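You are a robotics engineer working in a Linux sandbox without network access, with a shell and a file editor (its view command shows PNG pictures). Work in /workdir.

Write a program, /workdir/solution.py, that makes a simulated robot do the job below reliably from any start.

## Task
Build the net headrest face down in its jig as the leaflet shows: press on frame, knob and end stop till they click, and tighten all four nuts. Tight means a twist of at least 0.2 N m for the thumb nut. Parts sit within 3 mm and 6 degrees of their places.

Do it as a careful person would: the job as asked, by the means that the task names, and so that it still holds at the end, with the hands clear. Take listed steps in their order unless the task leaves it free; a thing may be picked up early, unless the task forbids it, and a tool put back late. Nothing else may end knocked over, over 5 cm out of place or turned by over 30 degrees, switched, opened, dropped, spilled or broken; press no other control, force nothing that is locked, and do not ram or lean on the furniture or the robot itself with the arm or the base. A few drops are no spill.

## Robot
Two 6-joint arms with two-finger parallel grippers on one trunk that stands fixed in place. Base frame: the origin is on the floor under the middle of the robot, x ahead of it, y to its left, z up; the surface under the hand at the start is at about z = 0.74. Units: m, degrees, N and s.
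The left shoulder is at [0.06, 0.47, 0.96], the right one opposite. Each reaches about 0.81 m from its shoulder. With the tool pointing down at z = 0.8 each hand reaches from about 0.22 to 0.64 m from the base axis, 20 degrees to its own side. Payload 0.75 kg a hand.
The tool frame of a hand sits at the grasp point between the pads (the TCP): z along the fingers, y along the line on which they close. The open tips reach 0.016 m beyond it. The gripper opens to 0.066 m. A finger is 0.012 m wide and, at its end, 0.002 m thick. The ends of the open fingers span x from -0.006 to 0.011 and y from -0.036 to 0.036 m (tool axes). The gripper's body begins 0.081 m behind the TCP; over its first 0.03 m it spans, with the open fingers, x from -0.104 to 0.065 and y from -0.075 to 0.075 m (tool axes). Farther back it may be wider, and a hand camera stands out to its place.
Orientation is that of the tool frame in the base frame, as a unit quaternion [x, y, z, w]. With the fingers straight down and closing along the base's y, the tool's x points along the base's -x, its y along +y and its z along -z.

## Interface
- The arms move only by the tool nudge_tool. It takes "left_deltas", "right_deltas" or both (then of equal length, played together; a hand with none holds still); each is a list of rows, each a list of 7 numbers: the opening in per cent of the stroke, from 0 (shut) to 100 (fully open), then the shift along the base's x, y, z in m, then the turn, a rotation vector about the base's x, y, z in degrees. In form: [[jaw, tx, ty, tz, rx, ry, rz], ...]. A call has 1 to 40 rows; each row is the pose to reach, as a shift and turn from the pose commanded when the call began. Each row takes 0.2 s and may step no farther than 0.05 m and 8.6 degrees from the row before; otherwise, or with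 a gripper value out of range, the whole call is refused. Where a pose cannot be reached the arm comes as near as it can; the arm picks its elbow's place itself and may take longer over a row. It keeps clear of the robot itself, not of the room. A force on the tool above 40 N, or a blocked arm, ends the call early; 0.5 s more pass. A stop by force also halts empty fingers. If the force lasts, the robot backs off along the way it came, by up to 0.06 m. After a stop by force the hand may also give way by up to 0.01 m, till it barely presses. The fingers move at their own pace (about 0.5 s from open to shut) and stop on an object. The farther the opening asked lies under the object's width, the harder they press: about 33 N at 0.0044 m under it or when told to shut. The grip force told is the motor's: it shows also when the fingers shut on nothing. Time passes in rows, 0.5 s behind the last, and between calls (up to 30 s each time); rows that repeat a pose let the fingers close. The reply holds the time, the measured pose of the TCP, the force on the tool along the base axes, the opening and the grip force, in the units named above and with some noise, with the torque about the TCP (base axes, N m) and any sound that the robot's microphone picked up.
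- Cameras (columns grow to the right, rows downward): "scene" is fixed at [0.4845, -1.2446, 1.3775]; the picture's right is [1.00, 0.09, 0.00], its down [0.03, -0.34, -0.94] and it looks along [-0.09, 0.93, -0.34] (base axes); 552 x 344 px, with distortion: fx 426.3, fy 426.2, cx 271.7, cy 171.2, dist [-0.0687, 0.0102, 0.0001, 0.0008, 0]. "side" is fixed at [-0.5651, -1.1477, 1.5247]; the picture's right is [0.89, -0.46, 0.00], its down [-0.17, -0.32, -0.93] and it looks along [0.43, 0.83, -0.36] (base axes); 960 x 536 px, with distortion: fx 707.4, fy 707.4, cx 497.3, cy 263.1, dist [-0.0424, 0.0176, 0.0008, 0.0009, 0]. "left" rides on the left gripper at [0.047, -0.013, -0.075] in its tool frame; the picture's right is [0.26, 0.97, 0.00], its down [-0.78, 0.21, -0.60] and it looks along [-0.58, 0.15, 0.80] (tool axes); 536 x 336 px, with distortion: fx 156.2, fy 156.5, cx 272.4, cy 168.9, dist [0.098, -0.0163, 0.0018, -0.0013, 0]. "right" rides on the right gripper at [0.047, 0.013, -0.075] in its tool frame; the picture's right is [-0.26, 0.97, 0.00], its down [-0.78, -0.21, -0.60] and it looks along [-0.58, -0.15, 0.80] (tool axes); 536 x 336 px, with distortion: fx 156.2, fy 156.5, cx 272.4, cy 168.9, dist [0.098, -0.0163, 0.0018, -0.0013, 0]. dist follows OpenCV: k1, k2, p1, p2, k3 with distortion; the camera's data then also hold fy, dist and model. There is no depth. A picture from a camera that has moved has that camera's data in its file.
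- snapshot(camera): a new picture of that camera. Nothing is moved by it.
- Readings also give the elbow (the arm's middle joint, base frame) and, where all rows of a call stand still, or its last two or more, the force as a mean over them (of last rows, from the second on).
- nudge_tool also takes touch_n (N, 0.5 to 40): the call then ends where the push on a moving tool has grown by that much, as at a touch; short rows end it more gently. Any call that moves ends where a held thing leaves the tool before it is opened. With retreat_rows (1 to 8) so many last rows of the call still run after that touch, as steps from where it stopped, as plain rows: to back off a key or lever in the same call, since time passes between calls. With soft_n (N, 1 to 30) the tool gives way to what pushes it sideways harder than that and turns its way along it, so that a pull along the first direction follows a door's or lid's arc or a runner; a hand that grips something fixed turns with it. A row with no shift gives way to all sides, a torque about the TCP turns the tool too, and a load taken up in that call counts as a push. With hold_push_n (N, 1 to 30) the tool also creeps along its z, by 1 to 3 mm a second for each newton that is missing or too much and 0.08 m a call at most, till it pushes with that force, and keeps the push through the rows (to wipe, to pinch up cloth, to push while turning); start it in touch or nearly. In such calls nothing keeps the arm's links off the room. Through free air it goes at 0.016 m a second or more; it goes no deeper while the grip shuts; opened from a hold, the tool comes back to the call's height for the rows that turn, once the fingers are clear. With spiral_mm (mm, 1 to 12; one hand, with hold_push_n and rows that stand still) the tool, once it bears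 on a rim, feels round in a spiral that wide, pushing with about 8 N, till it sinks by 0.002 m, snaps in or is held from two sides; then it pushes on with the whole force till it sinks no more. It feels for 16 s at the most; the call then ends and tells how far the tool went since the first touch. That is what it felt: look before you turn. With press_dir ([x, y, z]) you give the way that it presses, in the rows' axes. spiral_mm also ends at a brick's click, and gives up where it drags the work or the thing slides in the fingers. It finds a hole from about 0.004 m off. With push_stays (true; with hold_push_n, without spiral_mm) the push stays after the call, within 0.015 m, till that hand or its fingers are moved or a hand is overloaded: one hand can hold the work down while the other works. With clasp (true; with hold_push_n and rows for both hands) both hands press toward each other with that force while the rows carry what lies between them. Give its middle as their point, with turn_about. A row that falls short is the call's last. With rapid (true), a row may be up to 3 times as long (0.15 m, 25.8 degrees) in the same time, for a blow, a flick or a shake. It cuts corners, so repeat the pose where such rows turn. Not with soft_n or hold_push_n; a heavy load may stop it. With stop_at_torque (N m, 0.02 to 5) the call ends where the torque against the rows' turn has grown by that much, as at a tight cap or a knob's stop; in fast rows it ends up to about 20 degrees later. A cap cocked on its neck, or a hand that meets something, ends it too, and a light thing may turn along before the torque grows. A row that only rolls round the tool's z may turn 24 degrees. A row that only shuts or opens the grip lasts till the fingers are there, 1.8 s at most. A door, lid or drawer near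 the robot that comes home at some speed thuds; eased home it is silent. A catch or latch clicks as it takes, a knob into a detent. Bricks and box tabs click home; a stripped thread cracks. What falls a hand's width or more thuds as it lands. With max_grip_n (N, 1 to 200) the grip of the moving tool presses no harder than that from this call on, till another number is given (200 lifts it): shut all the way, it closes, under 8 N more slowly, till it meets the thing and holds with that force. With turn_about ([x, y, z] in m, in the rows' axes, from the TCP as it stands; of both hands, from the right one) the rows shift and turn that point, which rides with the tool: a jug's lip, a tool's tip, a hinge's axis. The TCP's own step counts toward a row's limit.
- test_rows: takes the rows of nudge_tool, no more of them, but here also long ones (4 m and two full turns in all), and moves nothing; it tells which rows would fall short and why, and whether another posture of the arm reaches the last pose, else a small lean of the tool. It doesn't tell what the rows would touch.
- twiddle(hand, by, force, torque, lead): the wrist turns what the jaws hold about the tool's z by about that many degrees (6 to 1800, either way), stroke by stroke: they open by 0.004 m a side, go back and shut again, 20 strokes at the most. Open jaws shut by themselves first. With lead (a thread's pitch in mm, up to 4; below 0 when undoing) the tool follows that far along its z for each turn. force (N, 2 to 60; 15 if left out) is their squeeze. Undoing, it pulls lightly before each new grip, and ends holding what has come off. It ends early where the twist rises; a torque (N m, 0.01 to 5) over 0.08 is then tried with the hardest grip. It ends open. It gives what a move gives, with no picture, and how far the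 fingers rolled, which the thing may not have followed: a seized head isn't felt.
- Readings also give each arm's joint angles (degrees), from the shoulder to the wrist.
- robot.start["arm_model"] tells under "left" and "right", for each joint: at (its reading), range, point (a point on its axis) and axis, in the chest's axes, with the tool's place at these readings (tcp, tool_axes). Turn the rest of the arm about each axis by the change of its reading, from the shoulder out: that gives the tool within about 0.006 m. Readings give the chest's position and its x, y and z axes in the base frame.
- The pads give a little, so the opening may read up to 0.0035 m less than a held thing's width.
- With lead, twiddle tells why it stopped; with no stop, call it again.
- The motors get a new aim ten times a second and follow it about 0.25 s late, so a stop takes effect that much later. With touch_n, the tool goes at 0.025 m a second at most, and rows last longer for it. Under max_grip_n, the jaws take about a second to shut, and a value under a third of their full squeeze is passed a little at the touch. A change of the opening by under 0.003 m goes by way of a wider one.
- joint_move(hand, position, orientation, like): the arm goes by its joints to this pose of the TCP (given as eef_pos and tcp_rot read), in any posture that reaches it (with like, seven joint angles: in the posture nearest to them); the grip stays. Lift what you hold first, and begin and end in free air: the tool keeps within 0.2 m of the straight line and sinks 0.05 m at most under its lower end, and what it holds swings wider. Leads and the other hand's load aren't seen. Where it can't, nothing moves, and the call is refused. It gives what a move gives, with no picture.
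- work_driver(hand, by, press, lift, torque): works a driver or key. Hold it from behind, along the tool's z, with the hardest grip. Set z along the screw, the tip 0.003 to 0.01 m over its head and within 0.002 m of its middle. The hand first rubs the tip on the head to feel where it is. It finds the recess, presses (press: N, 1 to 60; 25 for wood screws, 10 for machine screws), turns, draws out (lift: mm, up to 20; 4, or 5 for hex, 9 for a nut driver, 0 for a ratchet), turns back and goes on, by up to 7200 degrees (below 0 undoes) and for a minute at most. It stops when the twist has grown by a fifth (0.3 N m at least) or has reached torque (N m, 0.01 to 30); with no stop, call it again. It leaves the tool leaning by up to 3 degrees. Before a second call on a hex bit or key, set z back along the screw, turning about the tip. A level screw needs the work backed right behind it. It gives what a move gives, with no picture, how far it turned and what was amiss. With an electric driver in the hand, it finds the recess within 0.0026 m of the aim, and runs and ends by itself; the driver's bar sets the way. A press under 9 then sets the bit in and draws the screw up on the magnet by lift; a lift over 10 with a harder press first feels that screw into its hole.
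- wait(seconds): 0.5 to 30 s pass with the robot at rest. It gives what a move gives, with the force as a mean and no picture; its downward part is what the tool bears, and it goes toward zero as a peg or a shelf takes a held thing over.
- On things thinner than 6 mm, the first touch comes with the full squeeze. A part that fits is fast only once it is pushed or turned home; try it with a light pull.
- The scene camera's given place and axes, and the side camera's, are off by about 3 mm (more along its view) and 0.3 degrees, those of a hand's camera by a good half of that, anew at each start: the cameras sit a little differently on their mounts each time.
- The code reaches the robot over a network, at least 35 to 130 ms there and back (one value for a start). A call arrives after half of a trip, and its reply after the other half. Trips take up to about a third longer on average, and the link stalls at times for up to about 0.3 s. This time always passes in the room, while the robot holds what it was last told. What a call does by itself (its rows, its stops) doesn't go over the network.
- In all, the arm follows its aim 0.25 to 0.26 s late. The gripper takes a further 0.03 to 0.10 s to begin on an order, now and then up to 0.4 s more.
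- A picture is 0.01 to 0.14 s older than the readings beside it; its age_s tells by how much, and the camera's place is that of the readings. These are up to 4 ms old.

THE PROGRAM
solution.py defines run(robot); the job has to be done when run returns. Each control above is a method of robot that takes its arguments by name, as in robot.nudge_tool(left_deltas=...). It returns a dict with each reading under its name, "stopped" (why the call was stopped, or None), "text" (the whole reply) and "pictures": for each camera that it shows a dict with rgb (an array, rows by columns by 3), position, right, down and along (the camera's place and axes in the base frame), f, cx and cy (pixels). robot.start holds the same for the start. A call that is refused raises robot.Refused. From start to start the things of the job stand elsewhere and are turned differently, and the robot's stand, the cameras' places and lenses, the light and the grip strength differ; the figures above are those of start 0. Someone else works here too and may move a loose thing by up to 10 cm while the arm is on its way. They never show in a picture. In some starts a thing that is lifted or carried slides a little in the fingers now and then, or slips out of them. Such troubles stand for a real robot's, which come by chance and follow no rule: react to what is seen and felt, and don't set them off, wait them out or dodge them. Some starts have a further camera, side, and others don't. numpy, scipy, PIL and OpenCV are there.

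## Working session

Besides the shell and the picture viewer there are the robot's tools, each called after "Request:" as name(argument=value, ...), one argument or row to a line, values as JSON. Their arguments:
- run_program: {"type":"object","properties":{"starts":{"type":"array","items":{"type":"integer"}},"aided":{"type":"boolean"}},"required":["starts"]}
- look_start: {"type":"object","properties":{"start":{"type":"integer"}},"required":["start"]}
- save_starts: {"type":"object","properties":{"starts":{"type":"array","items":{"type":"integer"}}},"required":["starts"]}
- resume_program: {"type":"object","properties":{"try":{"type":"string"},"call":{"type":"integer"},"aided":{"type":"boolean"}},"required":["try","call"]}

Start 0 reads:
clock: 0.0
left_eef_pos: [0.4302, 0.2687, 1.0121]
left_tcp_rot: [0.002, 1.0, 0.003, -0.008]
left_ft_force: [0.1, -0.4, -0.6]
left_wrist_torque: [-0.01, -0.02, 0.01]
left_width: 0.0659
left_grasp_force: 0.0
left_joint angles: [28.5, 13.1, 0.0, 82.0, 0.1, 85.9, 28.3]
left_elbow: [0.171, 0.4101, 1.239]
right_eef_pos: [0.2808, -0.066, 1.0582]
right_tcp_rot: [-0.003, 1.0, -0.006, -0.004]
right_ft_force: [0.2, -0.1, -0.9]
right_wrist_torque: [-0.01, 0.01, 0.0]
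right_width: 0.0659
right_grasp_force: 0.0
right_joint angles: [61.3, 21.8, 0.0, 60.3, 0.1, 98.9, 61.0]
right_elbow: [0.1402, -0.324, 1.2169]
chest position: [0.0002, 0.0001, 0.9599]
chest axes: [[1.0, 0.0, 0.0], [0.0, 1.0, 0.0], [0.0, 0.0, 1.0]]
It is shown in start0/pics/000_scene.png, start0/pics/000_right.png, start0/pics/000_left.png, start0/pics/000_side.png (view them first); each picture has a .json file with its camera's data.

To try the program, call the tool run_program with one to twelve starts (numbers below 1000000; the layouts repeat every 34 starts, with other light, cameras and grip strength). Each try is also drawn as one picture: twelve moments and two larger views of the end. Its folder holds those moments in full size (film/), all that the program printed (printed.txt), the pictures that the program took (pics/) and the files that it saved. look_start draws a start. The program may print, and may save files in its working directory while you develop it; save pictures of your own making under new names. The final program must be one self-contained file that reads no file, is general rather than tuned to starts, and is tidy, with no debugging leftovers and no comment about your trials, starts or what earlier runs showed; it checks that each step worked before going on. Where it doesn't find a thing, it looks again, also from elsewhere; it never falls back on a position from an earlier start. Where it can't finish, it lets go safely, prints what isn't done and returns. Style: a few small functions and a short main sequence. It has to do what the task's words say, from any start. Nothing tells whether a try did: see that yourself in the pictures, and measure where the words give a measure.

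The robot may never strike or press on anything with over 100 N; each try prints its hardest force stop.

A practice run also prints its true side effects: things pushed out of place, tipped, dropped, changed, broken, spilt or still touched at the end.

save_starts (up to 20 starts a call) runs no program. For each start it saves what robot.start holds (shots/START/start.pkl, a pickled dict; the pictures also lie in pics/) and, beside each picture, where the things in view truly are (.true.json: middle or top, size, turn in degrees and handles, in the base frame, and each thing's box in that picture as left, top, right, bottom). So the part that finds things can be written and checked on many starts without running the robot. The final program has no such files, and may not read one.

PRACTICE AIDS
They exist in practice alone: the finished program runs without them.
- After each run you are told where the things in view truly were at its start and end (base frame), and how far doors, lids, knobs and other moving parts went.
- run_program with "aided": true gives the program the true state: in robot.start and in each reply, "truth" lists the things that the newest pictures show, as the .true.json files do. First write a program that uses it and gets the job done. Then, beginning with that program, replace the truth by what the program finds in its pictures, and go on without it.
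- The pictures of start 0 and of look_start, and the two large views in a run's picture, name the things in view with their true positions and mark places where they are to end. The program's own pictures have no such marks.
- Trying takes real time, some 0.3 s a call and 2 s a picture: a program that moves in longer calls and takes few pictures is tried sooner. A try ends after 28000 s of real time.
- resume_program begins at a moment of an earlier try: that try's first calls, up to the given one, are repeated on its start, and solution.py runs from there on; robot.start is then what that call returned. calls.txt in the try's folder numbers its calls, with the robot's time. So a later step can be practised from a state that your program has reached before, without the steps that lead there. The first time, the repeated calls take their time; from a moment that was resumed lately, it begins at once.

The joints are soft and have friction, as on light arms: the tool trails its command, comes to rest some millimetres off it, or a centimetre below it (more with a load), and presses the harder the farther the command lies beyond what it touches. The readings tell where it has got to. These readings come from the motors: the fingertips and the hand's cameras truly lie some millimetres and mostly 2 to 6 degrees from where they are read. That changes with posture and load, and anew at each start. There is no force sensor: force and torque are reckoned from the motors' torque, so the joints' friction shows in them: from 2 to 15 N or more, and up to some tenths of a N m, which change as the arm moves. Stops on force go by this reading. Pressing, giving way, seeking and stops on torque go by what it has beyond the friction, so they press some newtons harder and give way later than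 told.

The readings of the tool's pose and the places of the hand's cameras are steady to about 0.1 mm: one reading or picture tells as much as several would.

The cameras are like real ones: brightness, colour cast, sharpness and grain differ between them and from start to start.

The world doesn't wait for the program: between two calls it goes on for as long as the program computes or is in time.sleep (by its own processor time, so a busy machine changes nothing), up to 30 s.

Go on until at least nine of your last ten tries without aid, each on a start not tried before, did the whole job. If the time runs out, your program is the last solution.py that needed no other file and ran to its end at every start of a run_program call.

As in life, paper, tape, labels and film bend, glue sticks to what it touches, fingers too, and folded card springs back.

```bash
cd /workdir; ls -laR . | head -50; cat start0/pics/*.json; nproc; free -g; python3 -V
```

```text
.:
total 16
drwxr-xr-x  4 agent agent 4096 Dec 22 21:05 .
drwxr-xr-x 22 root  root  4096 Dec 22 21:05 ..
drwxr-xr-x  2 agent agent 4096 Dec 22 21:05 pics
drwxr-xr-x  3 agent agent 4096 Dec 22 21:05 start0

./pics:
total 8
drwxr-xr-x 2 agent agent 4096 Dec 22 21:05 .
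drwxr-xr-x 4 agent agent 4096 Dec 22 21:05 ..

./start0:
total 12
drwxr-xr-x 3 agent agent 4096 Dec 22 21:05 .
drwxr-xr-x 4 agent agent 4096 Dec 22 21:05 ..
drwxr-xr-x 2 agent agent 4096 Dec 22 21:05 pics

./start0/pics:
total 1672
drwxr-xr-x 2 agent agent   4096 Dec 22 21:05 .
drwxr-xr-x 3 agent agent   4096 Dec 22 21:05 ..
-rw-r--r-- 1 agent agent    275 Jan  1  1970 000_left.json
-rw-r--r-- 1 agent agent 280891 Jan  1  1970 000_left.png
-rw-r--r-- 1 agent agent    278 Jan  1  1970 000_right.json
-rw-r--r-- 1 agent agent 290557 Jan  1  1970 000_right.png
-rw-r--r-- 1 agent agent    276 Jan  1  1970 000_scene.json
-rw-r--r-- 1 agent agent 278164 Jan  1  1970 000_scene.png
-rw-r--r-- 1 agent agent    277 Jan  1  1970 000_side.json
-rw-r--r-- 1 agent agent 833608 Jan  1  1970 000_side.png
{"position": [0.3843, 0.2558, 1.0878], "right": [-0.2533, 0.9673, 0.0107], "down": [0.7861, 0.1995, 0.585], "along": [0.5638, 0.1567, -0.8109], "f": 156.2, "cx": 272.4, "cy": 168.9, "fy": 156.5, "dist": [0.098, -0.0163, 0.0018, -0.0013, 0], "model": "radial", "age_s": 0.038}{"position": [0.2343, -0.0517, 1.1353], "right": [0.2506, 0.968, -0.0148], "down": [0.7828, -0.1935, 0.5915], "along": [0.5696, -0.1598, -0.8062], "f": 156.2, "cx": 272.4, "cy": 168.9, "fy": 156.5, "dist": [0.098, -0.0163, 0.0018, -0.0013, 0], "model": "radial", "age_s": 0.039}{"position": [0.4845, -1.2446, 1.3775], "right": [0.9955, 0.0945, 0.0], "down": [0.0326, -0.3434, -0.9386], "along": [-0.0887, 0.9344, -0.3449], "f": 426.3, "cx": 271.7, "cy": 171.2, "fy": 426.2, "dist": [-0.0687, 0.0102, 0.0001, 0.0008, 0], "model": "radial", "age_s": 0.048}{"position": [-0.5651, -1.1477, 1.5247], "right": [0.8877, -0.4604, 0.0], "down": [-0.1655, -0.3192, -0.9331], "along": [0.4296, 0.8284, -0.3595], "f": 707.4, "cx": 497.3, "cy":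 263.1, "fy": 707.4, "dist": [-0.0424, 0.0176, 0.0008, 0.0009, 0], "model": "radial", "age_s": 0.04}2
               total        used        free      shared  buff/cache   available
Mem:               3           0           3           0           0           3
Swap:              0           0           0
Python 3.13.15
```

View /workdir/start0/pics/000_scene.png

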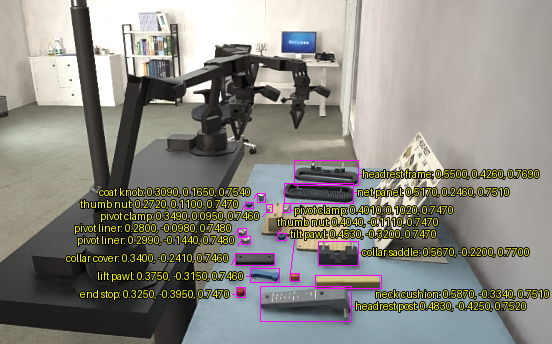

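View /workdir/start0/pics/000_right.png

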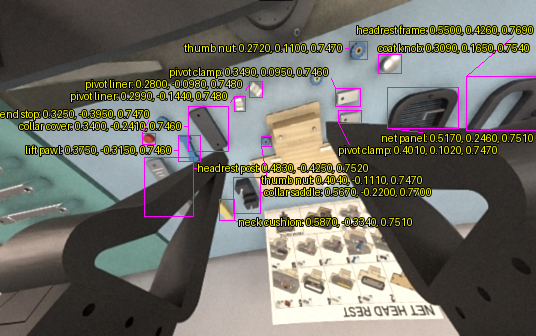

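View /workdir/start0/pics/000_left.png

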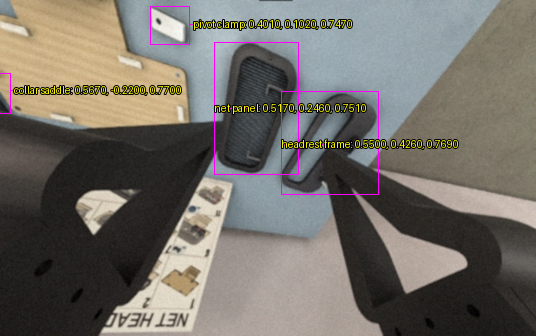

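View /workdir/start0/pics/000_side.png

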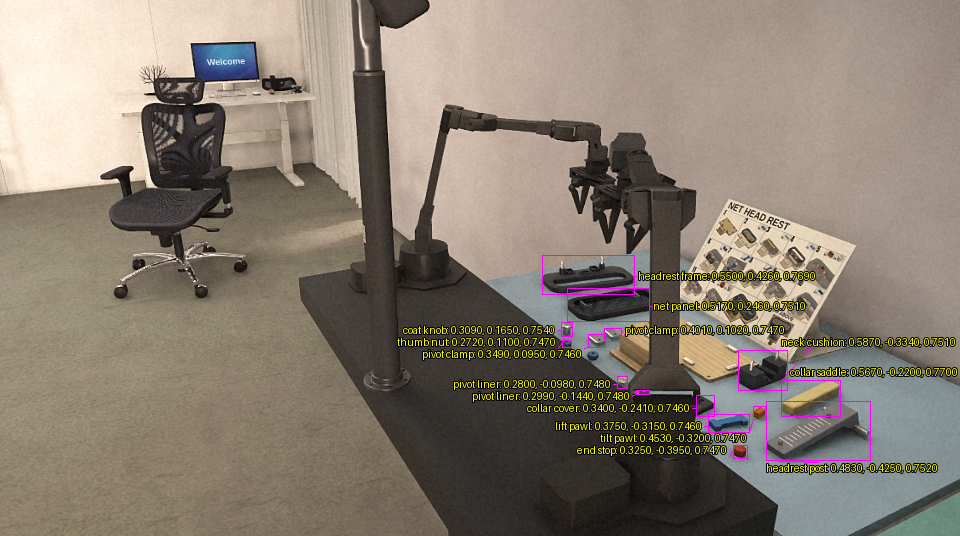

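Request:
save_starts(
  starts=[0,1,2,3,4,5,6,7,8,9,10,11,12,13,14,15,16,17,18,19],
)

```text
shots/0: start.pkl, pics/000_scene.true.json, pics/000_right.true.json, pics/000_left.true.json, pics/000_side.true.json
shots/1: start.pkl, pics/000_scene.true.json, pics/000_right.true.json, pics/000_left.true.json, pics/000_side.true.json
shots/2: start.pkl, pics/000_scene.true.json, pics/000_right.true.json, pics/000_left.true.json, pics/000_side.true.json
shots/3: start.pkl, pics/000_scene.true.json, pics/000_right.true.json, pics/000_left.true.json, pics/000_side.true.json
shots/4: start.pkl, pics/000_scene.true.json, pics/000_right.true.json, pics/000_left.true.json, pics/000_side.true.json
shots/5: start.pkl, pics/000_scene.true.json, pics/000_right.true.json, pics/000_left.true.json, pics/000_side.true.json
shots/6: start.pkl, pics/000_scene.true.json, pics/000_right.true.json, pics/000_left.true.json, pics/000_side.true.json
shots/7: start.pkl, pics/000_scene.true.json, pics/000_right.true.json, pics/000_left.true.json, pics/000_side.true.json
shots/8: start.pkl, pics/000_scene.true.json, pics/000_right.true.json, pics/000_left.true.json, pics/000_side.true.json
shots/9: start.pkl, pics/000_scene.true.json, pics/000_right.true.json, pics/000_left.true.json, pics/000_side.true.json
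shots/10: start.pkl, pics/000_scene.true.json, pics/000_right.true.json, pics/000_left.true.json, pics/000_side.true.json
shots/11: start.pkl, pics/000_scene.true.json, pics/000_right.true.json, pics/000_left.true.json, pics/000_side.true.json
shots/12: start.pkl, pics/000_scene.true.json, pics/000_right.true.json, pics/000_left.true.json, pics/000_side.true.json
shots/13: start.pkl, pics/000_scene.true.json, pics/000_right.true.json, pics/000_left.true.json, pics/000_side.true.json
shots/14: start.pkl, pics/000_scene.true.json, pics/000_right.true.json, pics/000_left.true.json, pics/000_side.true.json
shots/15: start.pkl, pics/000_scene.true.json, pics/000_right.true.json, pics/000_left.true.json, pics/000_side.true.json
shots/16: start.pkl, pics/000_scene.true.json, pics/000_right.true.json, pics/000_left.true.json, pics/000_side.true.json
shots/17: start.pkl, pics/000_scene.true.json, pics/000_right.true.json, pics/000_left.true.json, pics/000_side.true.json
shots/18: start.pkl, pics/000_scene.true.json, pics/000_right.true.json, pics/000_left.true.json, pics/000_side.true.json
shots/19: start.pkl, pics/000_scene.true.json, pics/000_right.true.json, pics/000_left.true.json, pics/000_side.true.json
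```

Request:
look_start(
  start=1,
)

```text
clock: 0.0
left_eef_pos: [0.3322, 0.2534, 1.0641]
left_tcp_rot: [0.002, 1.0, 0.004, -0.004]
left_ft_force: [0.7, 0.7, 0.0]
left_wrist_torque: [0.03, 0.04, 0.0]
left_width: 0.066
left_grasp_force: 0.0
left_joint angles: [38.5, -1.8, 0.0, 91.4, 0.0, 91.1, 38.3]
left_elbow: [0.0989, 0.4389, 1.2619]
right_eef_pos: [0.3457, -0.0631, 0.9747]
right_tcp_rot: [-0.003, 1.0, -0.006, -0.006]
right_ft_force: [0.3, -0.4, -0.8]
right_wrist_torque: [0.01, -0.04, 0.02]
right_width: 0.066
right_grasp_force: 0.0
right_joint angles: [54.9, 29.9, 0.0, 63.2, 0.2, 87.9, 54.5]
right_elbow: [0.1759, -0.306, 1.191]
chest position: [-0.0, -0.0002, 0.9599]
chest axes: [[1.0, 0.0, 0.0], [0.0, 1.0, 0.0], [0.0, 0.0, 1.0]]
pictures: runs/002_start1/pics/000_scene.png, runs/002_start1/pics/000_right.png, runs/002_start1/pics/000_left.png, runs/002_start1/pics/000_side.png
```

```bash
cd /workdir; ls shots/0 shots/0/pics; for c in scene right left side; do echo $c; python3 -c "
import json
d=json.load(open('shots/0/pics/000_$c.true.json'))
print(type(d))
for t in (d if isinstance(d,list) else d.items()): print(t)
"; done; python3 -c "
import pickle
d=pickle.load(open('shots/0/start.pkl','rb'))
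for k,v in d.items():
    if k=='pictures':
        for c,p in v.items(): print(c,{a:(b if a!='rgb' else b.shape) for a,b in p.items()})
    else: print(k,repr(v))
"; pip list 2>/dev/null; which gcc g++ cc clang
```

```text
shots/0:
pics
start.pkl

shots/0/pics:
000_left.json
000_left.png
000_left.true.json
000_right.json
000_right.png
000_right.true.json
000_scene.json
000_scene.png
000_scene.true.json
000_side.json
000_side.png
000_side.true.json
scene
<class 'dict'>
('time_s', 0.0)
('things', [{'name': 'net panel', 'centre': [0.517, 0.246, 0.751], 'size': [0.26, 0.12, 0.023], 'yaw': 175.0, 'tilt': 0, 'foot_top_z': [0.74, 0.763], 'box': [284, 183, 353, 203]}, {'name': 'neck cushion', 'centre': [0.587, -0.334, 0.751], 'size': [0.16, 0.028, 0.022], 'yaw': 6.0, 'tilt': 0, 'foot_top_z': [0.74, 0.762], 'box': [315, 275, 381, 288]}, {'name': 'tilt pawl', 'centre': [0.453, -0.32, 0.747], 'size': [0.024, 0.014, 0.014], 'yaw': -170.0, 'tilt': 0, 'foot_top_z': [0.74, 0.754], 'box': [290, 273, 299, 281]}, {'name': 'collar saddle', 'centre': [0.567, -0.22, 0.77], 'size': [0.108, 0.044, 0.061], 'yaw': -177.0, 'tilt': 0, 'foot_top_z': [0.74, 0.801], 'box': [318, 241, 358, 265]}, {'name': 'lift pawl', 'centre': [0.375, -0.315, 0.746], 'size': [0.026, 0.075, 0.012], 'yaw': -100.0, 'tilt': 0, 'foot_top_z': [0.74, 0.752], 'box': [250, 268, 279, 282]}, {'name': 'headrest post', 'centre': [0.483, -0.425, 0.752], 'size': [0.1, 0.205, 0.054], 'yaw': -90.0, 'tilt': 9, 'foot_top_z': [0.71, 0.795], 'box': [260, 286, 351, 321]}, {'name': 'collar cover', 'centre': [0.34, -0.241, 0.746], 'size': [0.108, 0.044, 0.012], 'yaw': 6.0, 'tilt': 0, 'foot_top_z': [0.74, 0.752], 'box': [235, 253, 274, 265]}, {'name': 'pivot liner', 'centre': [0.299, -0.144, 0.748], 'size': [0.016, 0.024, 0.016], 'yaw': 83.0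, 'tilt': 0, 'foot_top_z': [0.74, 0.756], 'box': [241, 236, 250, 244]}, {'name': 'pivot clamp', 'centre': [0.401, 0.102, 0.747], 'size': [0.045, 0.026, 0.013], 'yaw': -97.0, 'tilt': 0, 'foot_top_z': [0.74, 0.753], 'box': [283, 203, 290, 212]}, {'name': 'pivot liner', 'centre': [0.28, -0.098, 0.748], 'size': [0.016, 0.024, 0.016], 'yaw': -54.0, 'tilt': 0, 'foot_top_z': [0.74, 0.756], 'box': [238, 228, 246, 237]}, {'name': 'pivot clamp', 'centre': [0.349, 0.095, 0.746], 'size': [0.045, 0.026, 0.013], 'yaw': -94.0, 'tilt': 0, 'foot_top_z': [0.74, 0.753], 'box': [266, 204, 272, 212]}, {'name': 'headrest frame', 'centre': [0.55, 0.426, 0.769], 'size': [0.264, 0.124, 0.058], 'yaw': 170.0, 'tilt': 0, 'foot_top_z': [0.74, 0.798], 'box': [294, 160, 358, 185]}, {'name': 'coat knob', 'centre': [0.309, 0.165, 0.754], 'size': [0.028, 0.028, 0.028], 'yaw': 44.0, 'tilt': 0, 'foot_top_z': [0.74, 0.768], 'box': [257, 193, 265, 202]}, {'name': 'end stop', 'centre': [0.325, -0.395, 0.747], 'size': [0.022, 0.022, 0.014], 'yaw': 102.0, 'tilt': 0, 'foot_top_z': [0.74, 0.754], 'box': [236, 287, 245, 297]}, {'name': 'thumb nut', 'centre': [0.272, 0.11, 0.747], 'size': [0.026, 0.026, 0.014], 'yaw': 143.0, 'tilt': 0, 'foot_top_z': [0.74, 0.754], 'box': [245, 202, 253, 208]}, {'name': 'thumb nut', 'centre': [0.404, -0.111, 0.747], 'size': [0.026, 0.026, 0.014], 'yaw': 82.0, 'tilt': 0, 'foot_top_z': [0.74, 0.754], 'box': [277, 233, 286, 240]}])
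right
<class 'dict'>
('time_s', 0.0)
('things', [{'name': 'net panel', 'centre': [0.517, 0.246, 0.751], 'size': [0.26, 0.12, 0.023], 'yaw': 175.0, 'tilt': 0, 'foot_top_z': [0.74, 0.763], 'box': [387, 87, 458, 128]}, {'name': 'neck cushion', 'centre': [0.587, -0.334, 0.751], 'size': [0.16, 0.028, 0.022], 'yaw': 6.0, 'tilt': 0, 'foot_top_z': [0.74, 0.762], 'box': [219, 199, 234, 220]}, {'name': 'tilt pawl', 'centre': [0.453, -0.32, 0.747], 'size': [0.024, 0.014, 0.014], 'yaw': -170.0, 'tilt': 0, 'foot_top_z': [0.74, 0.754]}, {'name': 'collar saddle', 'centre': [0.567, -0.22, 0.77], 'size': [0.108, 0.044, 0.061], 'yaw': -177.0, 'tilt': 0, 'foot_top_z': [0.74, 0.801], 'box': [233, 177, 260, 213]}, {'name': 'lift pawl', 'centre': [0.375, -0.315, 0.746], 'size': [0.026, 0.075, 0.012], 'yaw': -100.0, 'tilt': 0, 'foot_top_z': [0.74, 0.752], 'box': [178, 135, 200, 161]}, {'name': 'headrest post', 'centre': [0.483, -0.425, 0.752], 'size': [0.1, 0.205, 0.054], 'yaw': -90.0, 'tilt': 9, 'foot_top_z': [0.71, 0.795], 'box': [144, 157, 193, 216]}, {'name': 'collar cover', 'centre': [0.34, -0.241, 0.746], 'size': [0.108, 0.044, 0.012], 'yaw': 6.0, 'tilt': 0, 'foot_top_z': [0.74, 0.752], 'box': [188, 106, 228, 151]}, {'name': 'pivot liner', 'centre': [0.299, -0.144, 0.748], 'size': [0.016, 0.024, 0.016], 'yaw': 83.0, 'tilt': 0, 'foot_top_z': [0.74, 0.756], 'box': [234, 96, 245, 111]}, {'name': 'pivot clamp', 'centre': [0.401, 0.102, 0.747], 'size': [0.045, 0.026, 0.013], 'yaw': -97.0, 'tilt': 0, 'foot_top_z': [0.74, 0.753], 'box': [338, 110, 361, 123]}, {'name': 'pivot liner', 'centre': [0.28, -0.098, 0.748], 'size': [0.016, 0.024, 0.016], 'yaw': -54.0, 'tilt': 0, 'foot_top_z': [0.74, 0.756], 'box': [249, 81, 262, 97]}, {'name': 'pivot clamp', 'centre': [0.349, 0.095, 0.746], 'size': [0.045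, 0.026, 0.013], 'yaw': -94.0, 'tilt': 0, 'foot_top_z': [0.74, 0.753], 'box': [335, 88, 360, 106]}, {'name': 'headrest frame', 'centre': [0.55, 0.426, 0.769], 'size': [0.264, 0.124, 0.058], 'yaw': 170.0, 'tilt': 0, 'foot_top_z': [0.74, 0.798], 'box': [466, 76, 560, 130]}, {'name': 'coat knob', 'centre': [0.309, 0.165, 0.754], 'size': [0.028, 0.028, 0.028], 'yaw': 44.0, 'tilt': 0, 'foot_top_z': [0.74, 0.768], 'box': [378, 54, 401, 73]}, {'name': 'end stop', 'centre': [0.325, -0.395, 0.747], 'size': [0.022, 0.022, 0.014], 'yaw': 102.0, 'tilt': 0, 'foot_top_z': [0.74, 0.754], 'box': [142, 133, 155, 144]}, {'name': 'thumb nut', 'centre': [0.272, 0.11, 0.747], 'size': [0.026, 0.026, 0.014], 'yaw': 143.0, 'tilt': 0, 'foot_top_z': [0.74, 0.754], 'box': [349, 41, 367, 59]}, {'name': 'thumb nut', 'centre': [0.404, -0.111, 0.747], 'size': [0.026, 0.026, 0.014], 'yaw': 82.0, 'tilt': 0, 'foot_top_z': [0.74, 0.754], 'box': [261, 136, 271, 146]}])
left
<class 'dict'>
('time_s', 0.0)
('things', [{'name': 'net panel', 'centre': [0.517, 0.246, 0.751], 'size': [0.26, 0.12, 0.023], 'yaw': 175.0, 'tilt': 0, 'foot_top_z': [0.74, 0.763], 'box': [214, 42, 298, 174]}, {'name': 'neck cushion', 'centre': [0.587, -0.334, 0.751], 'size': [0.16, 0.028, 0.022], 'yaw': 6.0, 'tilt': 0, 'foot_top_z': [0.74, 0.762]}, {'name': 'tilt pawl', 'centre': [0.453, -0.32, 0.747], 'size': [0.024, 0.014, 0.014], 'yaw': -170.0, 'tilt': 0, 'foot_top_z': [0.74, 0.754]}, {'name': 'collar saddle', 'centre': [0.567, -0.22, 0.77], 'size': [0.108, 0.044, 0.061], 'yaw': -177.0, 'tilt': 0, 'foot_top_z': [0.74, 0.801], 'box': [-19, 73, 10, 113]}, {'name': 'lift pawl', 'centre': [0.375, -0.315, 0.746], 'size': [0.026, 0.075, 0.012], 'yaw': -100.0, 'tilt': 0, 'foot_top_z': [0.74, 0.752]}, {'name': 'headrest post', 'centre': [0.483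, -0.425, 0.752], 'size': [0.1, 0.205, 0.054], 'yaw': -90.0, 'tilt': 9, 'foot_top_z': [0.71, 0.795]}, {'name': 'collar cover', 'centre': [0.34, -0.241, 0.746], 'size': [0.108, 0.044, 0.012], 'yaw': 6.0, 'tilt': 0, 'foot_top_z': [0.74, 0.752]}, {'name': 'pivot liner', 'centre': [0.299, -0.144, 0.748], 'size': [0.016, 0.024, 0.016], 'yaw': 83.0, 'tilt': 0, 'foot_top_z': [0.74, 0.756]}, {'name': 'pivot clamp', 'centre': [0.401, 0.102, 0.747], 'size': [0.045, 0.026, 0.013], 'yaw': -97.0, 'tilt': 0, 'foot_top_z': [0.74, 0.753], 'box': [150, 6, 189, 44]}, {'name': 'pivot liner', 'centre': [0.28, -0.098, 0.748], 'size': [0.016, 0.024, 0.016], 'yaw': -54.0, 'tilt': 0, 'foot_top_z': [0.74, 0.756]}, {'name': 'pivot clamp', 'centre': [0.349, 0.095, 0.746], 'size': [0.045, 0.026, 0.013], 'yaw': -94.0, 'tilt': 0, 'foot_top_z': [0.74, 0.753]}, {'name': 'headrest frame', 'centre': [0.55, 0.426, 0.769], 'size': [0.264, 0.124, 0.058], 'yaw': 170.0, 'tilt': 0, 'foot_top_z': [0.74, 0.798], 'box': [281, 91, 378, 194]}, {'name': 'coat knob', 'centre': [0.309, 0.165, 0.754], 'size': [0.028, 0.028, 0.028], 'yaw': 44.0, 'tilt': 0, 'foot_top_z': [0.74, 0.768]}, {'name': 'end stop', 'centre': [0.325, -0.395, 0.747], 'size': [0.022, 0.022, 0.014], 'yaw': 102.0, 'tilt': 0, 'foot_top_z': [0.74, 0.754]}, {'name': 'thumb nut', 'centre': [0.272, 0.11, 0.747], 'size': [0.026, 0.026, 0.014], 'yaw': 143.0, 'tilt': 0, 'foot_top_z': [0.74, 0.754]}, {'name': 'thumb nut', 'centre': [0.404, -0.111, 0.747], 'size': [0.026, 0.026, 0.014], 'yaw': 82.0, 'tilt': 0, 'foot_top_z': [0.74, 0.754]}])
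side
<class 'dict'>
('time_s', 0.0)
('things', [{'name': 'net panel', 'centre': [0.517, 0.246, 0.751], 'size': [0.26, 0.12, 0.023], 'yaw': 175.0, 'tilt': 0, 'foot_top_z': [0.74, 0.763], 'box': [567, 288, 649, 321]}, {'name': 'neck cushion', 'centre': [0.587, -0.334, 0.751], 'size': [0.16, 0.028, 0.022], 'yaw': 6.0, 'tilt': 0, 'foot_top_z': [0.74, 0.762], 'box': [781, 380, 840, 416]}, {'name': 'tilt pawl', 'centre': [0.453, -0.32, 0.747], 'size': [0.024, 0.014, 0.014], 'yaw': -170.0, 'tilt': 0, 'foot_top_z': [0.74, 0.754], 'box': [753, 406, 765, 419]}, {'name': 'collar saddle', 'centre': [0.567, -0.22, 0.77], 'size': [0.108, 0.044, 0.061], 'yaw': -177.0, 'tilt': 0, 'foot_top_z': [0.74, 0.801], 'box': [738, 350, 787, 390]}, {'name': 'lift pawl', 'centre': [0.375, -0.315, 0.746], 'size': [0.026, 0.075, 0.012], 'yaw': -100.0, 'tilt': 0, 'foot_top_z': [0.74, 0.752], 'box': [708, 414, 749, 432]}, {'name': 'headrest post', 'centre': [0.483, -0.425, 0.752], 'size': [0.1, 0.205, 0.054], 'yaw': -90.0, 'tilt': 9, 'foot_top_z': [0.71, 0.795], 'box': [766, 401, 870, 460]}, {'name': 'collar cover', 'centre': [0.34, -0.241, 0.746], 'size': [0.108, 0.044, 0.012], 'yaw': 6.0, 'tilt': 0, 'foot_top_z': [0.74, 0.752], 'box': [696, 395, 714, 416]}, {'name': 'pivot liner', 'centre': [0.299, -0.144, 0.748], 'size': [0.016, 0.024, 0.016], 'yaw': 83.0, 'tilt': 0, 'foot_top_z': [0.74, 0.756], 'box': [636, 390, 649, 394]}, {'name': 'pivot clamp', 'centre': [0.401, 0.102, 0.747], 'size': [0.045, 0.026, 0.013], 'yaw': -97.0, 'tilt': 0, 'foot_top_z': [0.74, 0.753], 'box': [604, 328, 621, 341]}, {'name': 'pivot liner', 'centre': [0.28, -0.098, 0.748], 'size': [0.016, 0.024, 0.016], 'yaw': -54.0, 'tilt': 0, 'foot_top_z': [0.74, 0.756], 'box': [617, 376, 627, 388]}, {'name': 'pivot clamp', 'centre': [0.349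, 0.095, 0.746], 'size': [0.045, 0.026, 0.013], 'yaw': -94.0, 'tilt': 0, 'foot_top_z': [0.74, 0.753], 'box': [588, 334, 605, 347]}, {'name': 'headrest frame', 'centre': [0.55, 0.426, 0.769], 'size': [0.264, 0.124, 0.058], 'yaw': 170.0, 'tilt': 0, 'foot_top_z': [0.74, 0.798], 'box': [542, 255, 634, 294]}, {'name': 'coat knob', 'centre': [0.309, 0.165, 0.754], 'size': [0.028, 0.028, 0.028], 'yaw': 44.0, 'tilt': 0, 'foot_top_z': [0.74, 0.768], 'box': [561, 322, 572, 336]}, {'name': 'end stop', 'centre': [0.325, -0.395, 0.747], 'size': [0.022, 0.022, 0.014], 'yaw': 102.0, 'tilt': 0, 'foot_top_z': [0.74, 0.754], 'box': [733, 445, 747, 458]}, {'name': 'thumb nut', 'centre': [0.272, 0.11, 0.747], 'size': [0.026, 0.026, 0.014], 'yaw': 143.0, 'tilt': 0, 'foot_top_z': [0.74, 0.754], 'box': [562, 340, 571, 347]}, {'name': 'thumb nut', 'centre': [0.404, -0.111, 0.747], 'size': [0.026, 0.026, 0.014], 'yaw': 82.0, 'tilt': 0, 'foot_top_z': [0.74, 0.754]}])
stopped None
text 'clock: 0.0\nleft_eef_pos: [0.4302, 0.2687, 1.0121]\nleft_tcp_rot: [0.002, 1.0, 0.003, -0.008]\nleft_ft_force: [0.1, -0.4, -0.6]\nleft_wrist_torque: [-0.01, -0.02, 0.01]\nleft_width: 0.0659\nleft_grasp_force: 0.0\nleft_joint angles: [28.5, 13.1, 0.0, 82.0, 0.1, 85.9, 28.3]\nleft_elbow: [0.171, 0.4101, 1.239]\nright_eef_pos: [0.2808, -0.066, 1.0582]\nright_tcp_rot: [-0.003, 1.0, -0.006, -0.004]\nright_ft_force: [0.2, -0.1, -0.9]\nright_wrist_torque: [-0.01, 0.01, 0.0]\nright_width: 0.0659\nright_grasp_force: 0.0\nright_joint angles: [61.3, 21.8, 0.0, 60.3, 0.1, 98.9, 61.0]\nright_elbow: [0.1402, -0.324, 1.2169]\nchest position: [0.0002, 0.0001, 0.9599]\nchest axes: [[1.0, 0.0, 0.0], [0.0, 1.0, 0.0], [0.0, 0.0, 1.0]]'
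clock 0.0
left_eef_pos [0.4302, 0.2687, 1.0121]
left_tcp_rot [0.002, 1.0, 0.003, -0.008]
left_ft_force [0.1, -0.4, -0.6]
left_wrist_torque [-0.01, -0.02, 0.01]
left_width 0.0659
left_grasp_force 0.0
left_joint angles [28.5, 13.1, 0.0, 82.0, 0.1, 85.9, 28.3]
left_elbow [0.171, 0.4101, 1.239]
right_eef_pos [0.2808, -0.066, 1.0582]
right_tcp_rot [-0.003, 1.0, -0.006, -0.004]
right_ft_force [0.2, -0.1, -0.9]
right_wrist_torque [-0.01, 0.01, 0.0]
right_width 0.0659
right_grasp_force 0.0
right_joint angles [61.3, 21.8, 0.0, 60.3, 0.1, 98.9, 61.0]
right_elbow [0.1402, -0.324, 1.2169]
chest position [0.0002, 0.0001, 0.9599]
chest axes [[1.0, 0.0, 0.0], [0.0, 1.0, 0.0], [0.0, 0.0, 1.0]]
scene {'position': array([ 0.4845, -1.2446,  1.3775]), 'right': array([0.9955, 0.0945, 0.    ]), 'down': array([ 0.0326, -0.3434, -0.9386]), 'along': array([-0.0887,  0.9344, -0.3449]), 'f': 426.3, 'cx': 271.7, 'cy': 171.2, 'fy': 426.2, 'dist': array([-0.0687,  0.0102,  0.0001,  0.0008,  0.    ]), 'model': 'radial', 'age_s': 0.048, 'rgb': (344, 552, 3)}
right {'position': array([ 0.2343, -0.0517,  1.1353]), 'right': array([ 0.2506,  0.968 , -0.0148]), 'down': array([ 0.7828, -0.1935,  0.5915]), 'along': array([ 0.5696, -0.1598, -0.8062]), 'f': 156.2, 'cx': 272.4, 'cy': 168.9, 'fy': 156.5, 'dist': array([ 0.098 , -0.0163,  0.0018, -0.0013,  0.    ]), 'model': 'radial', 'age_s': 0.039, 'rgb': (336, 536, 3)}
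left {'position': array([0.3843, 0.2558, 1.0878]), 'right': array([-0.2533,  0.9673,  0.0107]), 'down': array([0.7861, 0.1995, 0.585 ]), 'along': array([ 0.5638,  0.1567, -0.8109]), 'f': 156.2, 'cx': 272.4, 'cy': 168.9, 'fy': 156.5, 'dist': array([ 0.098 , -0.0163,  0.0018, -0.0013,  0.    ]), 'model': 'radial', 'age_s': 0.038, 'rgb': (336, 536, 3)}
side {'position': array([-0.5651, -1.1477,  1.5247]), 'right': array([ 0.8877, -0.4604,  0.    ]), 'down': array([-0.1655, -0.3192, -0.9331]), 'along': array([ 0.4296,  0.8284, -0.3595]), 'f': 707.4, 'cx': 497.3, 'cy': 263.1, 'fy': 707.4, 'dist': array([-0.0424,  0.0176,  0.0008,  0.0009,  0.    ]), 'model': 'radial', 'age_s': 0.04, 'rgb': (536, 960, 3)}
arm_model {'left': {'at': [28.49, 13.13, 0.0, 82.02, 0.08, 85.86, 28.28], 'range': [[-175.0, 175.0], [-104.0, 70.0], [0.0, 0.0], [2.0, 178.0], [-175.0, 175.0], [-105.0, 126.0], [-175.0, 175.0]], 'point': [[0.06, 0.47, -0.0481], [0.06, 0.47, 0.0], [0.06, 0.47, 0.0], [0.1709, 0.4098, 0.2786], [0.3459, 0.3148, 0.2607], [0.4335, 0.2673, 0.2517], [0.4318, 0.268, 0.147]], 'axis': [[0.0, 0.0, -1.0], [0.477, 0.8789, 0.0], [0.0, 0.0, 0.0], [0.477, 0.8789, 0.0], [-0.8753, 0.4751, 0.0897], [0.4769, 0.879, -0.0014], [0.0161, -0.0071, 0.9998]], 'slides': [False, False, False, False, False, False, False], 'tcp': [0.4303, 0.2687, 0.052], 'tool_axes': [[-0.9999, 0.0027, 0.0153], [0.0028, 1.0, 0.007], [-0.0153, 0.0071, -0.9999]]}, 'right': {'at': [61.31, 21.76, 0.0, 60.27, 0.11, 98.87, 60.98], 'range': [[-175.0, 175.0], [-104.0, 70.0], [0.0, 0.0], [2.0, 178.0], [-175.0, 175.0], [-105.0, 126.0], [-175.0, 175.0]], 'point': [[0.06, -0.47, -0.048], [0.06, -0.47, 0.0], [0.06, -0.47, 0.0], [0.1399, -0.3239, 0.2565], [0.235, -0.1502, 0.2843], [0.2826, -0.0633, 0.2982], [0.2816, -0.0646, 0.1934]], 'axis':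 [[0.0, 0.0, 1.0], [-0.8772, 0.48, 0.0], [0.0, 0.0, 0.0], [-0.8772, 0.48, 0.0], [0.4754, 0.8688, 0.1387], [-0.8774, 0.4798, 0.0018], [-0.0091, -0.0128, -0.9999]], 'slides': [False, False, False, False, False, False, False], 'tcp': [0.2808, -0.0659, 0.0984], 'tool_axes': [[-1.0, -0.0053, 0.0084], [-0.0054, 0.9999, -0.0128], [-0.0083, -0.0128, -0.9999]]}}which: no gcc in (/usr/local/sbin:/usr/local/bin:/usr/sbin:/usr/bin:/sbin:/bin)
which: no g++ in (/usr/local/sbin:/usr/local/bin:/usr/sbin:/usr/bin:/sbin:/bin)
which: no cc in (/usr/local/sbin:/usr/local/bin:/usr/sbin:/usr/bin:/sbin:/bin)
which: no clang in (/usr/local/sbin:/usr/local/bin:/usr/sbin:/usr/bin:/sbin:/bin)
```

View /workdir/runs/002_start1/pics/000_side.png

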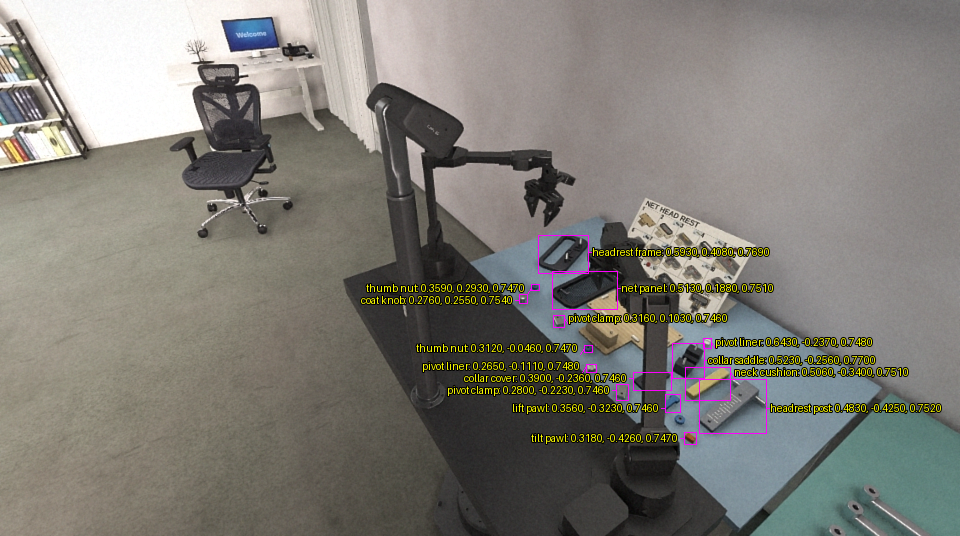

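View /workdir/runs/002_start1/pics/000_right.png

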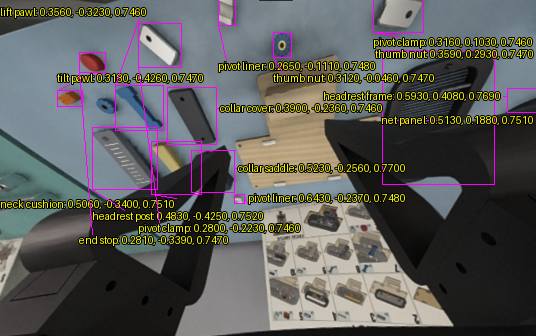

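Request:
save_starts(
  starts=[20,21,22,23,24,25,26,27,28,29,30,31,32,33,34,35,36,37,38,39],
)

```text
shots/20: start.pkl, pics/000_scene.true.json, pics/000_right.true.json, pics/000_left.true.json, pics/000_side.true.json
shots/21: start.pkl, pics/000_scene.true.json, pics/000_right.true.json, pics/000_left.true.json, pics/000_side.true.json
shots/22: start.pkl, pics/000_scene.true.json, pics/000_right.true.json, pics/000_left.true.json, pics/000_side.true.json
shots/23: start.pkl, pics/000_scene.true.json, pics/000_right.true.json, pics/000_left.true.json, pics/000_side.true.json
shots/24: start.pkl, pics/000_scene.true.json, pics/000_right.true.json, pics/000_left.true.json, pics/000_side.true.json
shots/25: start.pkl, pics/000_scene.true.json, pics/000_right.true.json, pics/000_left.true.json, pics/000_side.true.json
shots/26: start.pkl, pics/000_scene.true.json, pics/000_right.true.json, pics/000_left.true.json, pics/000_side.true.json
shots/27: start.pkl, pics/000_scene.true.json, pics/000_right.true.json, pics/000_left.true.json, pics/000_side.true.json
shots/28: start.pkl, pics/000_scene.true.json, pics/000_right.true.json, pics/000_left.true.json, pics/000_side.true.json
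shots/29: start.pkl, pics/000_scene.true.json, pics/000_right.true.json, pics/000_left.true.json, pics/000_side.true.json
shots/30: start.pkl, pics/000_scene.true.json, pics/000_right.true.json, pics/000_left.true.json, pics/000_side.true.json
shots/31: start.pkl, pics/000_scene.true.json, pics/000_right.true.json, pics/000_left.true.json, pics/000_side.true.json
shots/32: start.pkl, pics/000_scene.true.json, pics/000_right.true.json, pics/000_left.true.json, pics/000_side.true.json
shots/33: start.pkl, pics/000_scene.true.json, pics/000_right.true.json, pics/000_left.true.json, pics/000_side.true.json
shots/34: start.pkl, pics/000_scene.true.json, pics/000_right.true.json, pics/000_left.true.json, pics/000_side.true.json
shots/35: start.pkl, pics/000_scene.true.json, pics/000_right.true.json, pics/000_left.true.json, pics/000_side.true.json
shots/36: start.pkl, pics/000_scene.true.json, pics/000_right.true.json, pics/000_left.true.json, pics/000_side.true.json
shots/37: start.pkl, pics/000_scene.true.json, pics/000_right.true.json, pics/000_left.true.json, pics/000_side.true.json
shots/38: start.pkl, pics/000_scene.true.json, pics/000_right.true.json, pics/000_left.true.json, pics/000_side.true.json
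shots/39: start.pkl, pics/000_scene.true.json, pics/000_right.true.json, pics/000_left.true.json, pics/000_side.true.json
```

```bash
cd /workdir; python3 - <<'E'
import json,glob,collections,numpy as np
D=collections.defaultdict(list)
for s in range(40):
    seen={}
    cams=[]
    for f in glob.glob(f'shots/{s}/pics/*.true.json'):
        cams.append(f.split('_')[-1][:-10])
        d=json.load(open(f))
        for k in d:
            if k not in('time_s','things'): print(k)
        for t in d['things']:
            seen[(t['name'],tuple(t['centre']))]=t
    print(s,len(seen),sorted(cams))
    if s<34:
      for t in seen.values(): D[t['name']].append(t['centre']+[t['yaw'],t['tilt']]+t['size'])
np.set_printoptions(precision=3,suppress=True,linewidth=200)
for n,v in D.items():
    v=np.array(v);print(n,len(v),v.min(0),v.max(0)); print('   yaw',np.sort(v[:,3]).astype(int))
import importlib.metadata as m
print([ (d.name,d.version) for d in m.distributions()])
E
```

```text
0 16 ['left', 'right', 'scene', 'side']
1 16 ['left', 'right', 'scene', 'side']
2 16 ['left', 'right', 'scene', 'side']
3 16 ['left', 'right', 'scene', 'side']
4 16 ['left', 'right', 'scene', 'side']
5 16 ['left', 'right', 'scene', 'side']
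6 16 ['left', 'right', 'scene', 'side']
7 16 ['left', 'right', 'scene', 'side']
8 16 ['left', 'right', 'scene', 'side']
9 16 ['left', 'right', 'scene', 'side']
10 16 ['left', 'right', 'scene', 'side']
11 16 ['left', 'right', 'scene', 'side']
12 16 ['left', 'right', 'scene', 'side']
13 16 ['left', 'right', 'scene', 'side']
14 16 ['left', 'right', 'scene', 'side']
15 16 ['left', 'right', 'scene', 'side']
16 16 ['left', 'right', 'scene', 'side']
17 16 ['left', 'right', 'scene', 'side']
18 16 ['left', 'right', 'scene', 'side']
19 16 ['left', 'right', 'scene', 'side']
20 16 ['left', 'right', 'scene', 'side']
21 16 ['left', 'right', 'scene', 'side']
22 16 ['left', 'right', 'scene', 'side']
23 16 ['left', 'right', 'scene', 'side']
24 16 ['left', 'right', 'scene', 'side']
25 16 ['left', 'right', 'scene', 'side']
26 16 ['left', 'right', 'scene', 'side']
27 16 ['left', 'right', 'scene', 'side']
28 16 ['left', 'right', 'scene', 'side']
29 16 ['left', 'right', 'scene', 'side']
30 16 ['left', 'right', 'scene', 'side']
31 16 ['left', 'right', 'scene', 'side']
32 16 ['left', 'right', 'scene', 'side']
33 16 ['left', 'right', 'scene', 'side']
34 16 ['left', 'right', 'scene', 'side']
35 16 ['left', 'right', 'scene', 'side']
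36 16 ['left', 'right', 'scene', 'side']
37 16 ['left', 'right', 'scene', 'side']
38 16 ['left', 'right', 'scene', 'side']
39 16 ['left', 'right', 'scene', 'side']
net panel 34 [   0.41     0.052    0.751 -178.       0.       0.26     0.12     0.023] [  0.619   0.385   0.751 175.      0.      0.26    0.12    0.023]
   yaw [-178 -176   -9   -5   -5   -3   -3   -3   -2   -2   -2   -2   -1   -1   -1    0    0    0    0    0    0    0    0    1    1    1    2    2    3    3    4    5    7  175]
neck cushion 34 [   0.394   -0.546    0.751 -177.       0.       0.16     0.028    0.022] [  0.709  -0.159   0.751 178.      0.      0.16    0.028   0.022]
   yaw [-177 -168 -156  -11  -10   -7   -4   -3   -2   -2   -2    0    0    0    0    1    1    1    2    2    3    4    4    4    6    6    7   12   16  164  169  174  177  178]
tilt pawl 34 [   0.223   -0.555    0.747 -170.       0.       0.024    0.014    0.014] [  0.623  -0.013   0.747 178.      0.      0.024   0.014   0.014]
   yaw [-170 -166 -122 -114  -99  -96  -92  -80  -80  -78  -29  -23  -15    4   20   26   27   31   33   35   37   45   50   60  102  120  131  133  144  156  159  162  177  178]
collar saddle 34 [   0.469   -0.385    0.77  -179.       0.       0.108    0.044    0.061] [  0.705  -0.093   0.771 177.      0.      0.108   0.044   0.061]
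   yaw [-179 -177 -171 -153 -143 -140 -116  -85  -47  -30  -27  -16  -12  -11  -10   -5   -4   -3   -3    1    3    5    6   10   11   13   13   18   26   37   72  159  164  177]
lift pawl 34 [   0.257   -0.469    0.746 -150.       0.       0.026    0.075    0.012] [  0.552   0.013   0.746 179.      0.      0.026   0.075   0.012]
   yaw [-150 -100  -99  -95  -93  -87  -87  -87  -80  -78  -72  -68  -56  -44  -28  -26   -7   -7   11   16   17   61   78   85   88   92  114  142  152  163  165  172  177  179]
headrest post 34 [  0.433  -0.575   0.752 -90.      9.      0.1     0.205   0.054] [  0.583  -0.275   0.752 -90.      9.      0.1     0.205   0.054]
   yaw [-90 -90 -90 -90 -90 -90 -90 -90 -90 -90 -90 -90 -90 -90 -90 -90 -90 -90 -90 -90 -90 -90 -90 -90 -90 -90 -90 -90 -90 -90 -90 -90 -90 -90]
collar cover 34 [   0.26    -0.491    0.746 -180.       0.       0.108    0.044    0.012] [  0.602  -0.095   0.746 177.      0.      0.108   0.044   0.012]
   yaw [-180 -164 -131 -115  -91  -86  -60  -23  -15   -9   -8   -8   -5   -5   -4    0    1    3    5    5    6   10   11   16   17   19   33   82  124  147  154  156  175  177]
pivot liner 67 [   0.214   -0.488    0.748 -178.       0.       0.016    0.024    0.016] [  0.657   0.189   0.748 171.      0.      0.016   0.024   0.016]
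   yaw [-178 -168 -166 -165 -146 -116 -116 -115 -108 -101  -93  -92  -90  -86  -80  -80  -77  -72  -67  -66  -61  -58  -57  -56  -54  -54  -52  -43  -35  -24  -10   -7   -3   10   14   15   19   20   24
   32   36   41   42   49   60   60   62   63   69   73   80   82   83   85   86   95   95  101  102  107  146  157  162  165  166  167  171]
pivot clamp 68 [   0.236   -0.339    0.746 -180.       0.       0.045    0.026    0.013] [  0.606   0.395   0.747 179.      0.      0.045   0.026   0.013]
   yaw [-180 -176 -158 -158 -149 -147 -140 -128 -128 -127 -107 -107 -105 -102  -97  -94  -94  -94  -91  -90  -87  -85  -79  -78  -74  -70  -69  -69  -69  -58  -31  -30  -24  -19  -16   -6   -3   -3    1
   15   23   43   51   51   55   57   57   60   65   69   72   84   89   93   98  108  110  125  129  134  142  144  144  146  152  160  172  179]
headrest frame 34 [   0.37     0.222    0.769 -166.       0.       0.264    0.124    0.058] [  0.627   0.594   0.769 170.      0.      0.264   0.124   0.058]
   yaw [-166 -147  -97  -59  -32  -21   -9   -6   -5   -3   -1    3    4    4    5    6    7   10   13   14   15   24   25   27   29   30   32   37  149  157  160  162  168  170]
coat knob 34 [   0.235   -0.105    0.754 -179.       0.       0.028    0.028    0.028] [  0.497   0.441   0.754 173.      0.      0.028   0.028   0.028]
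   yaw [-179 -167 -161 -118 -107  -97  -95  -95  -81  -76  -57  -22  -13  -12  -11   -7    7   11   14   28   44   50   57   77   78   81   84   96   98  121  124  127  136  173]
end stop 34 [   0.251   -0.564    0.747 -178.       0.       0.022    0.022    0.014] [  0.469   0.151   0.747 168.      0.      0.022   0.022   0.014]
   yaw [-178 -161 -131 -115 -112  -76  -58  -54  -49  -48  -45  -40  -40  -40  -34  -32  -30  -18  -11   -8    1   16   34   35   35   57   75   91   94  102  122  123  164  168]
thumb nut 69 [   0.212   -0.682    0.747 -175.       0.       0.026    0.026    0.014] [  0.687   0.388   0.747 171.      0.      0.026   0.026   0.014]
   yaw [-175 -173 -173 -171 -170 -167 -164 -163 -155 -154 -149 -140 -139 -135 -130 -121 -120 -113 -111 -108 -105 -100  -99  -99  -92  -91  -86  -83  -77  -77  -76  -76  -74  -73  -73  -68  -64  -58  -26
  -25  -24  -20  -18  -16   -9   -6    0    1   21   22   35   49   50   56   62   62   66   66   74   76   76   82  104  128  131  136  143  147  171]
[('opencv-python-headless', '4.12.0.88'), ('PyOpenGL', '3.1.10'), ('scipy', '1.16.1'), ('pillow', '12.3.0'), ('fsspec', '2024.12.0'), ('numpy', '2.3.5'), ('absl-py', '2.2.2'), ('glfw', '2.10.0'), ('mujoco', '3.10.0'), ('etils', '1.12.0'), ('typing_extensions', '4.15.0'), ('importlib_resources', '6.4.4'), ('zipp', '3.21.0')]
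```

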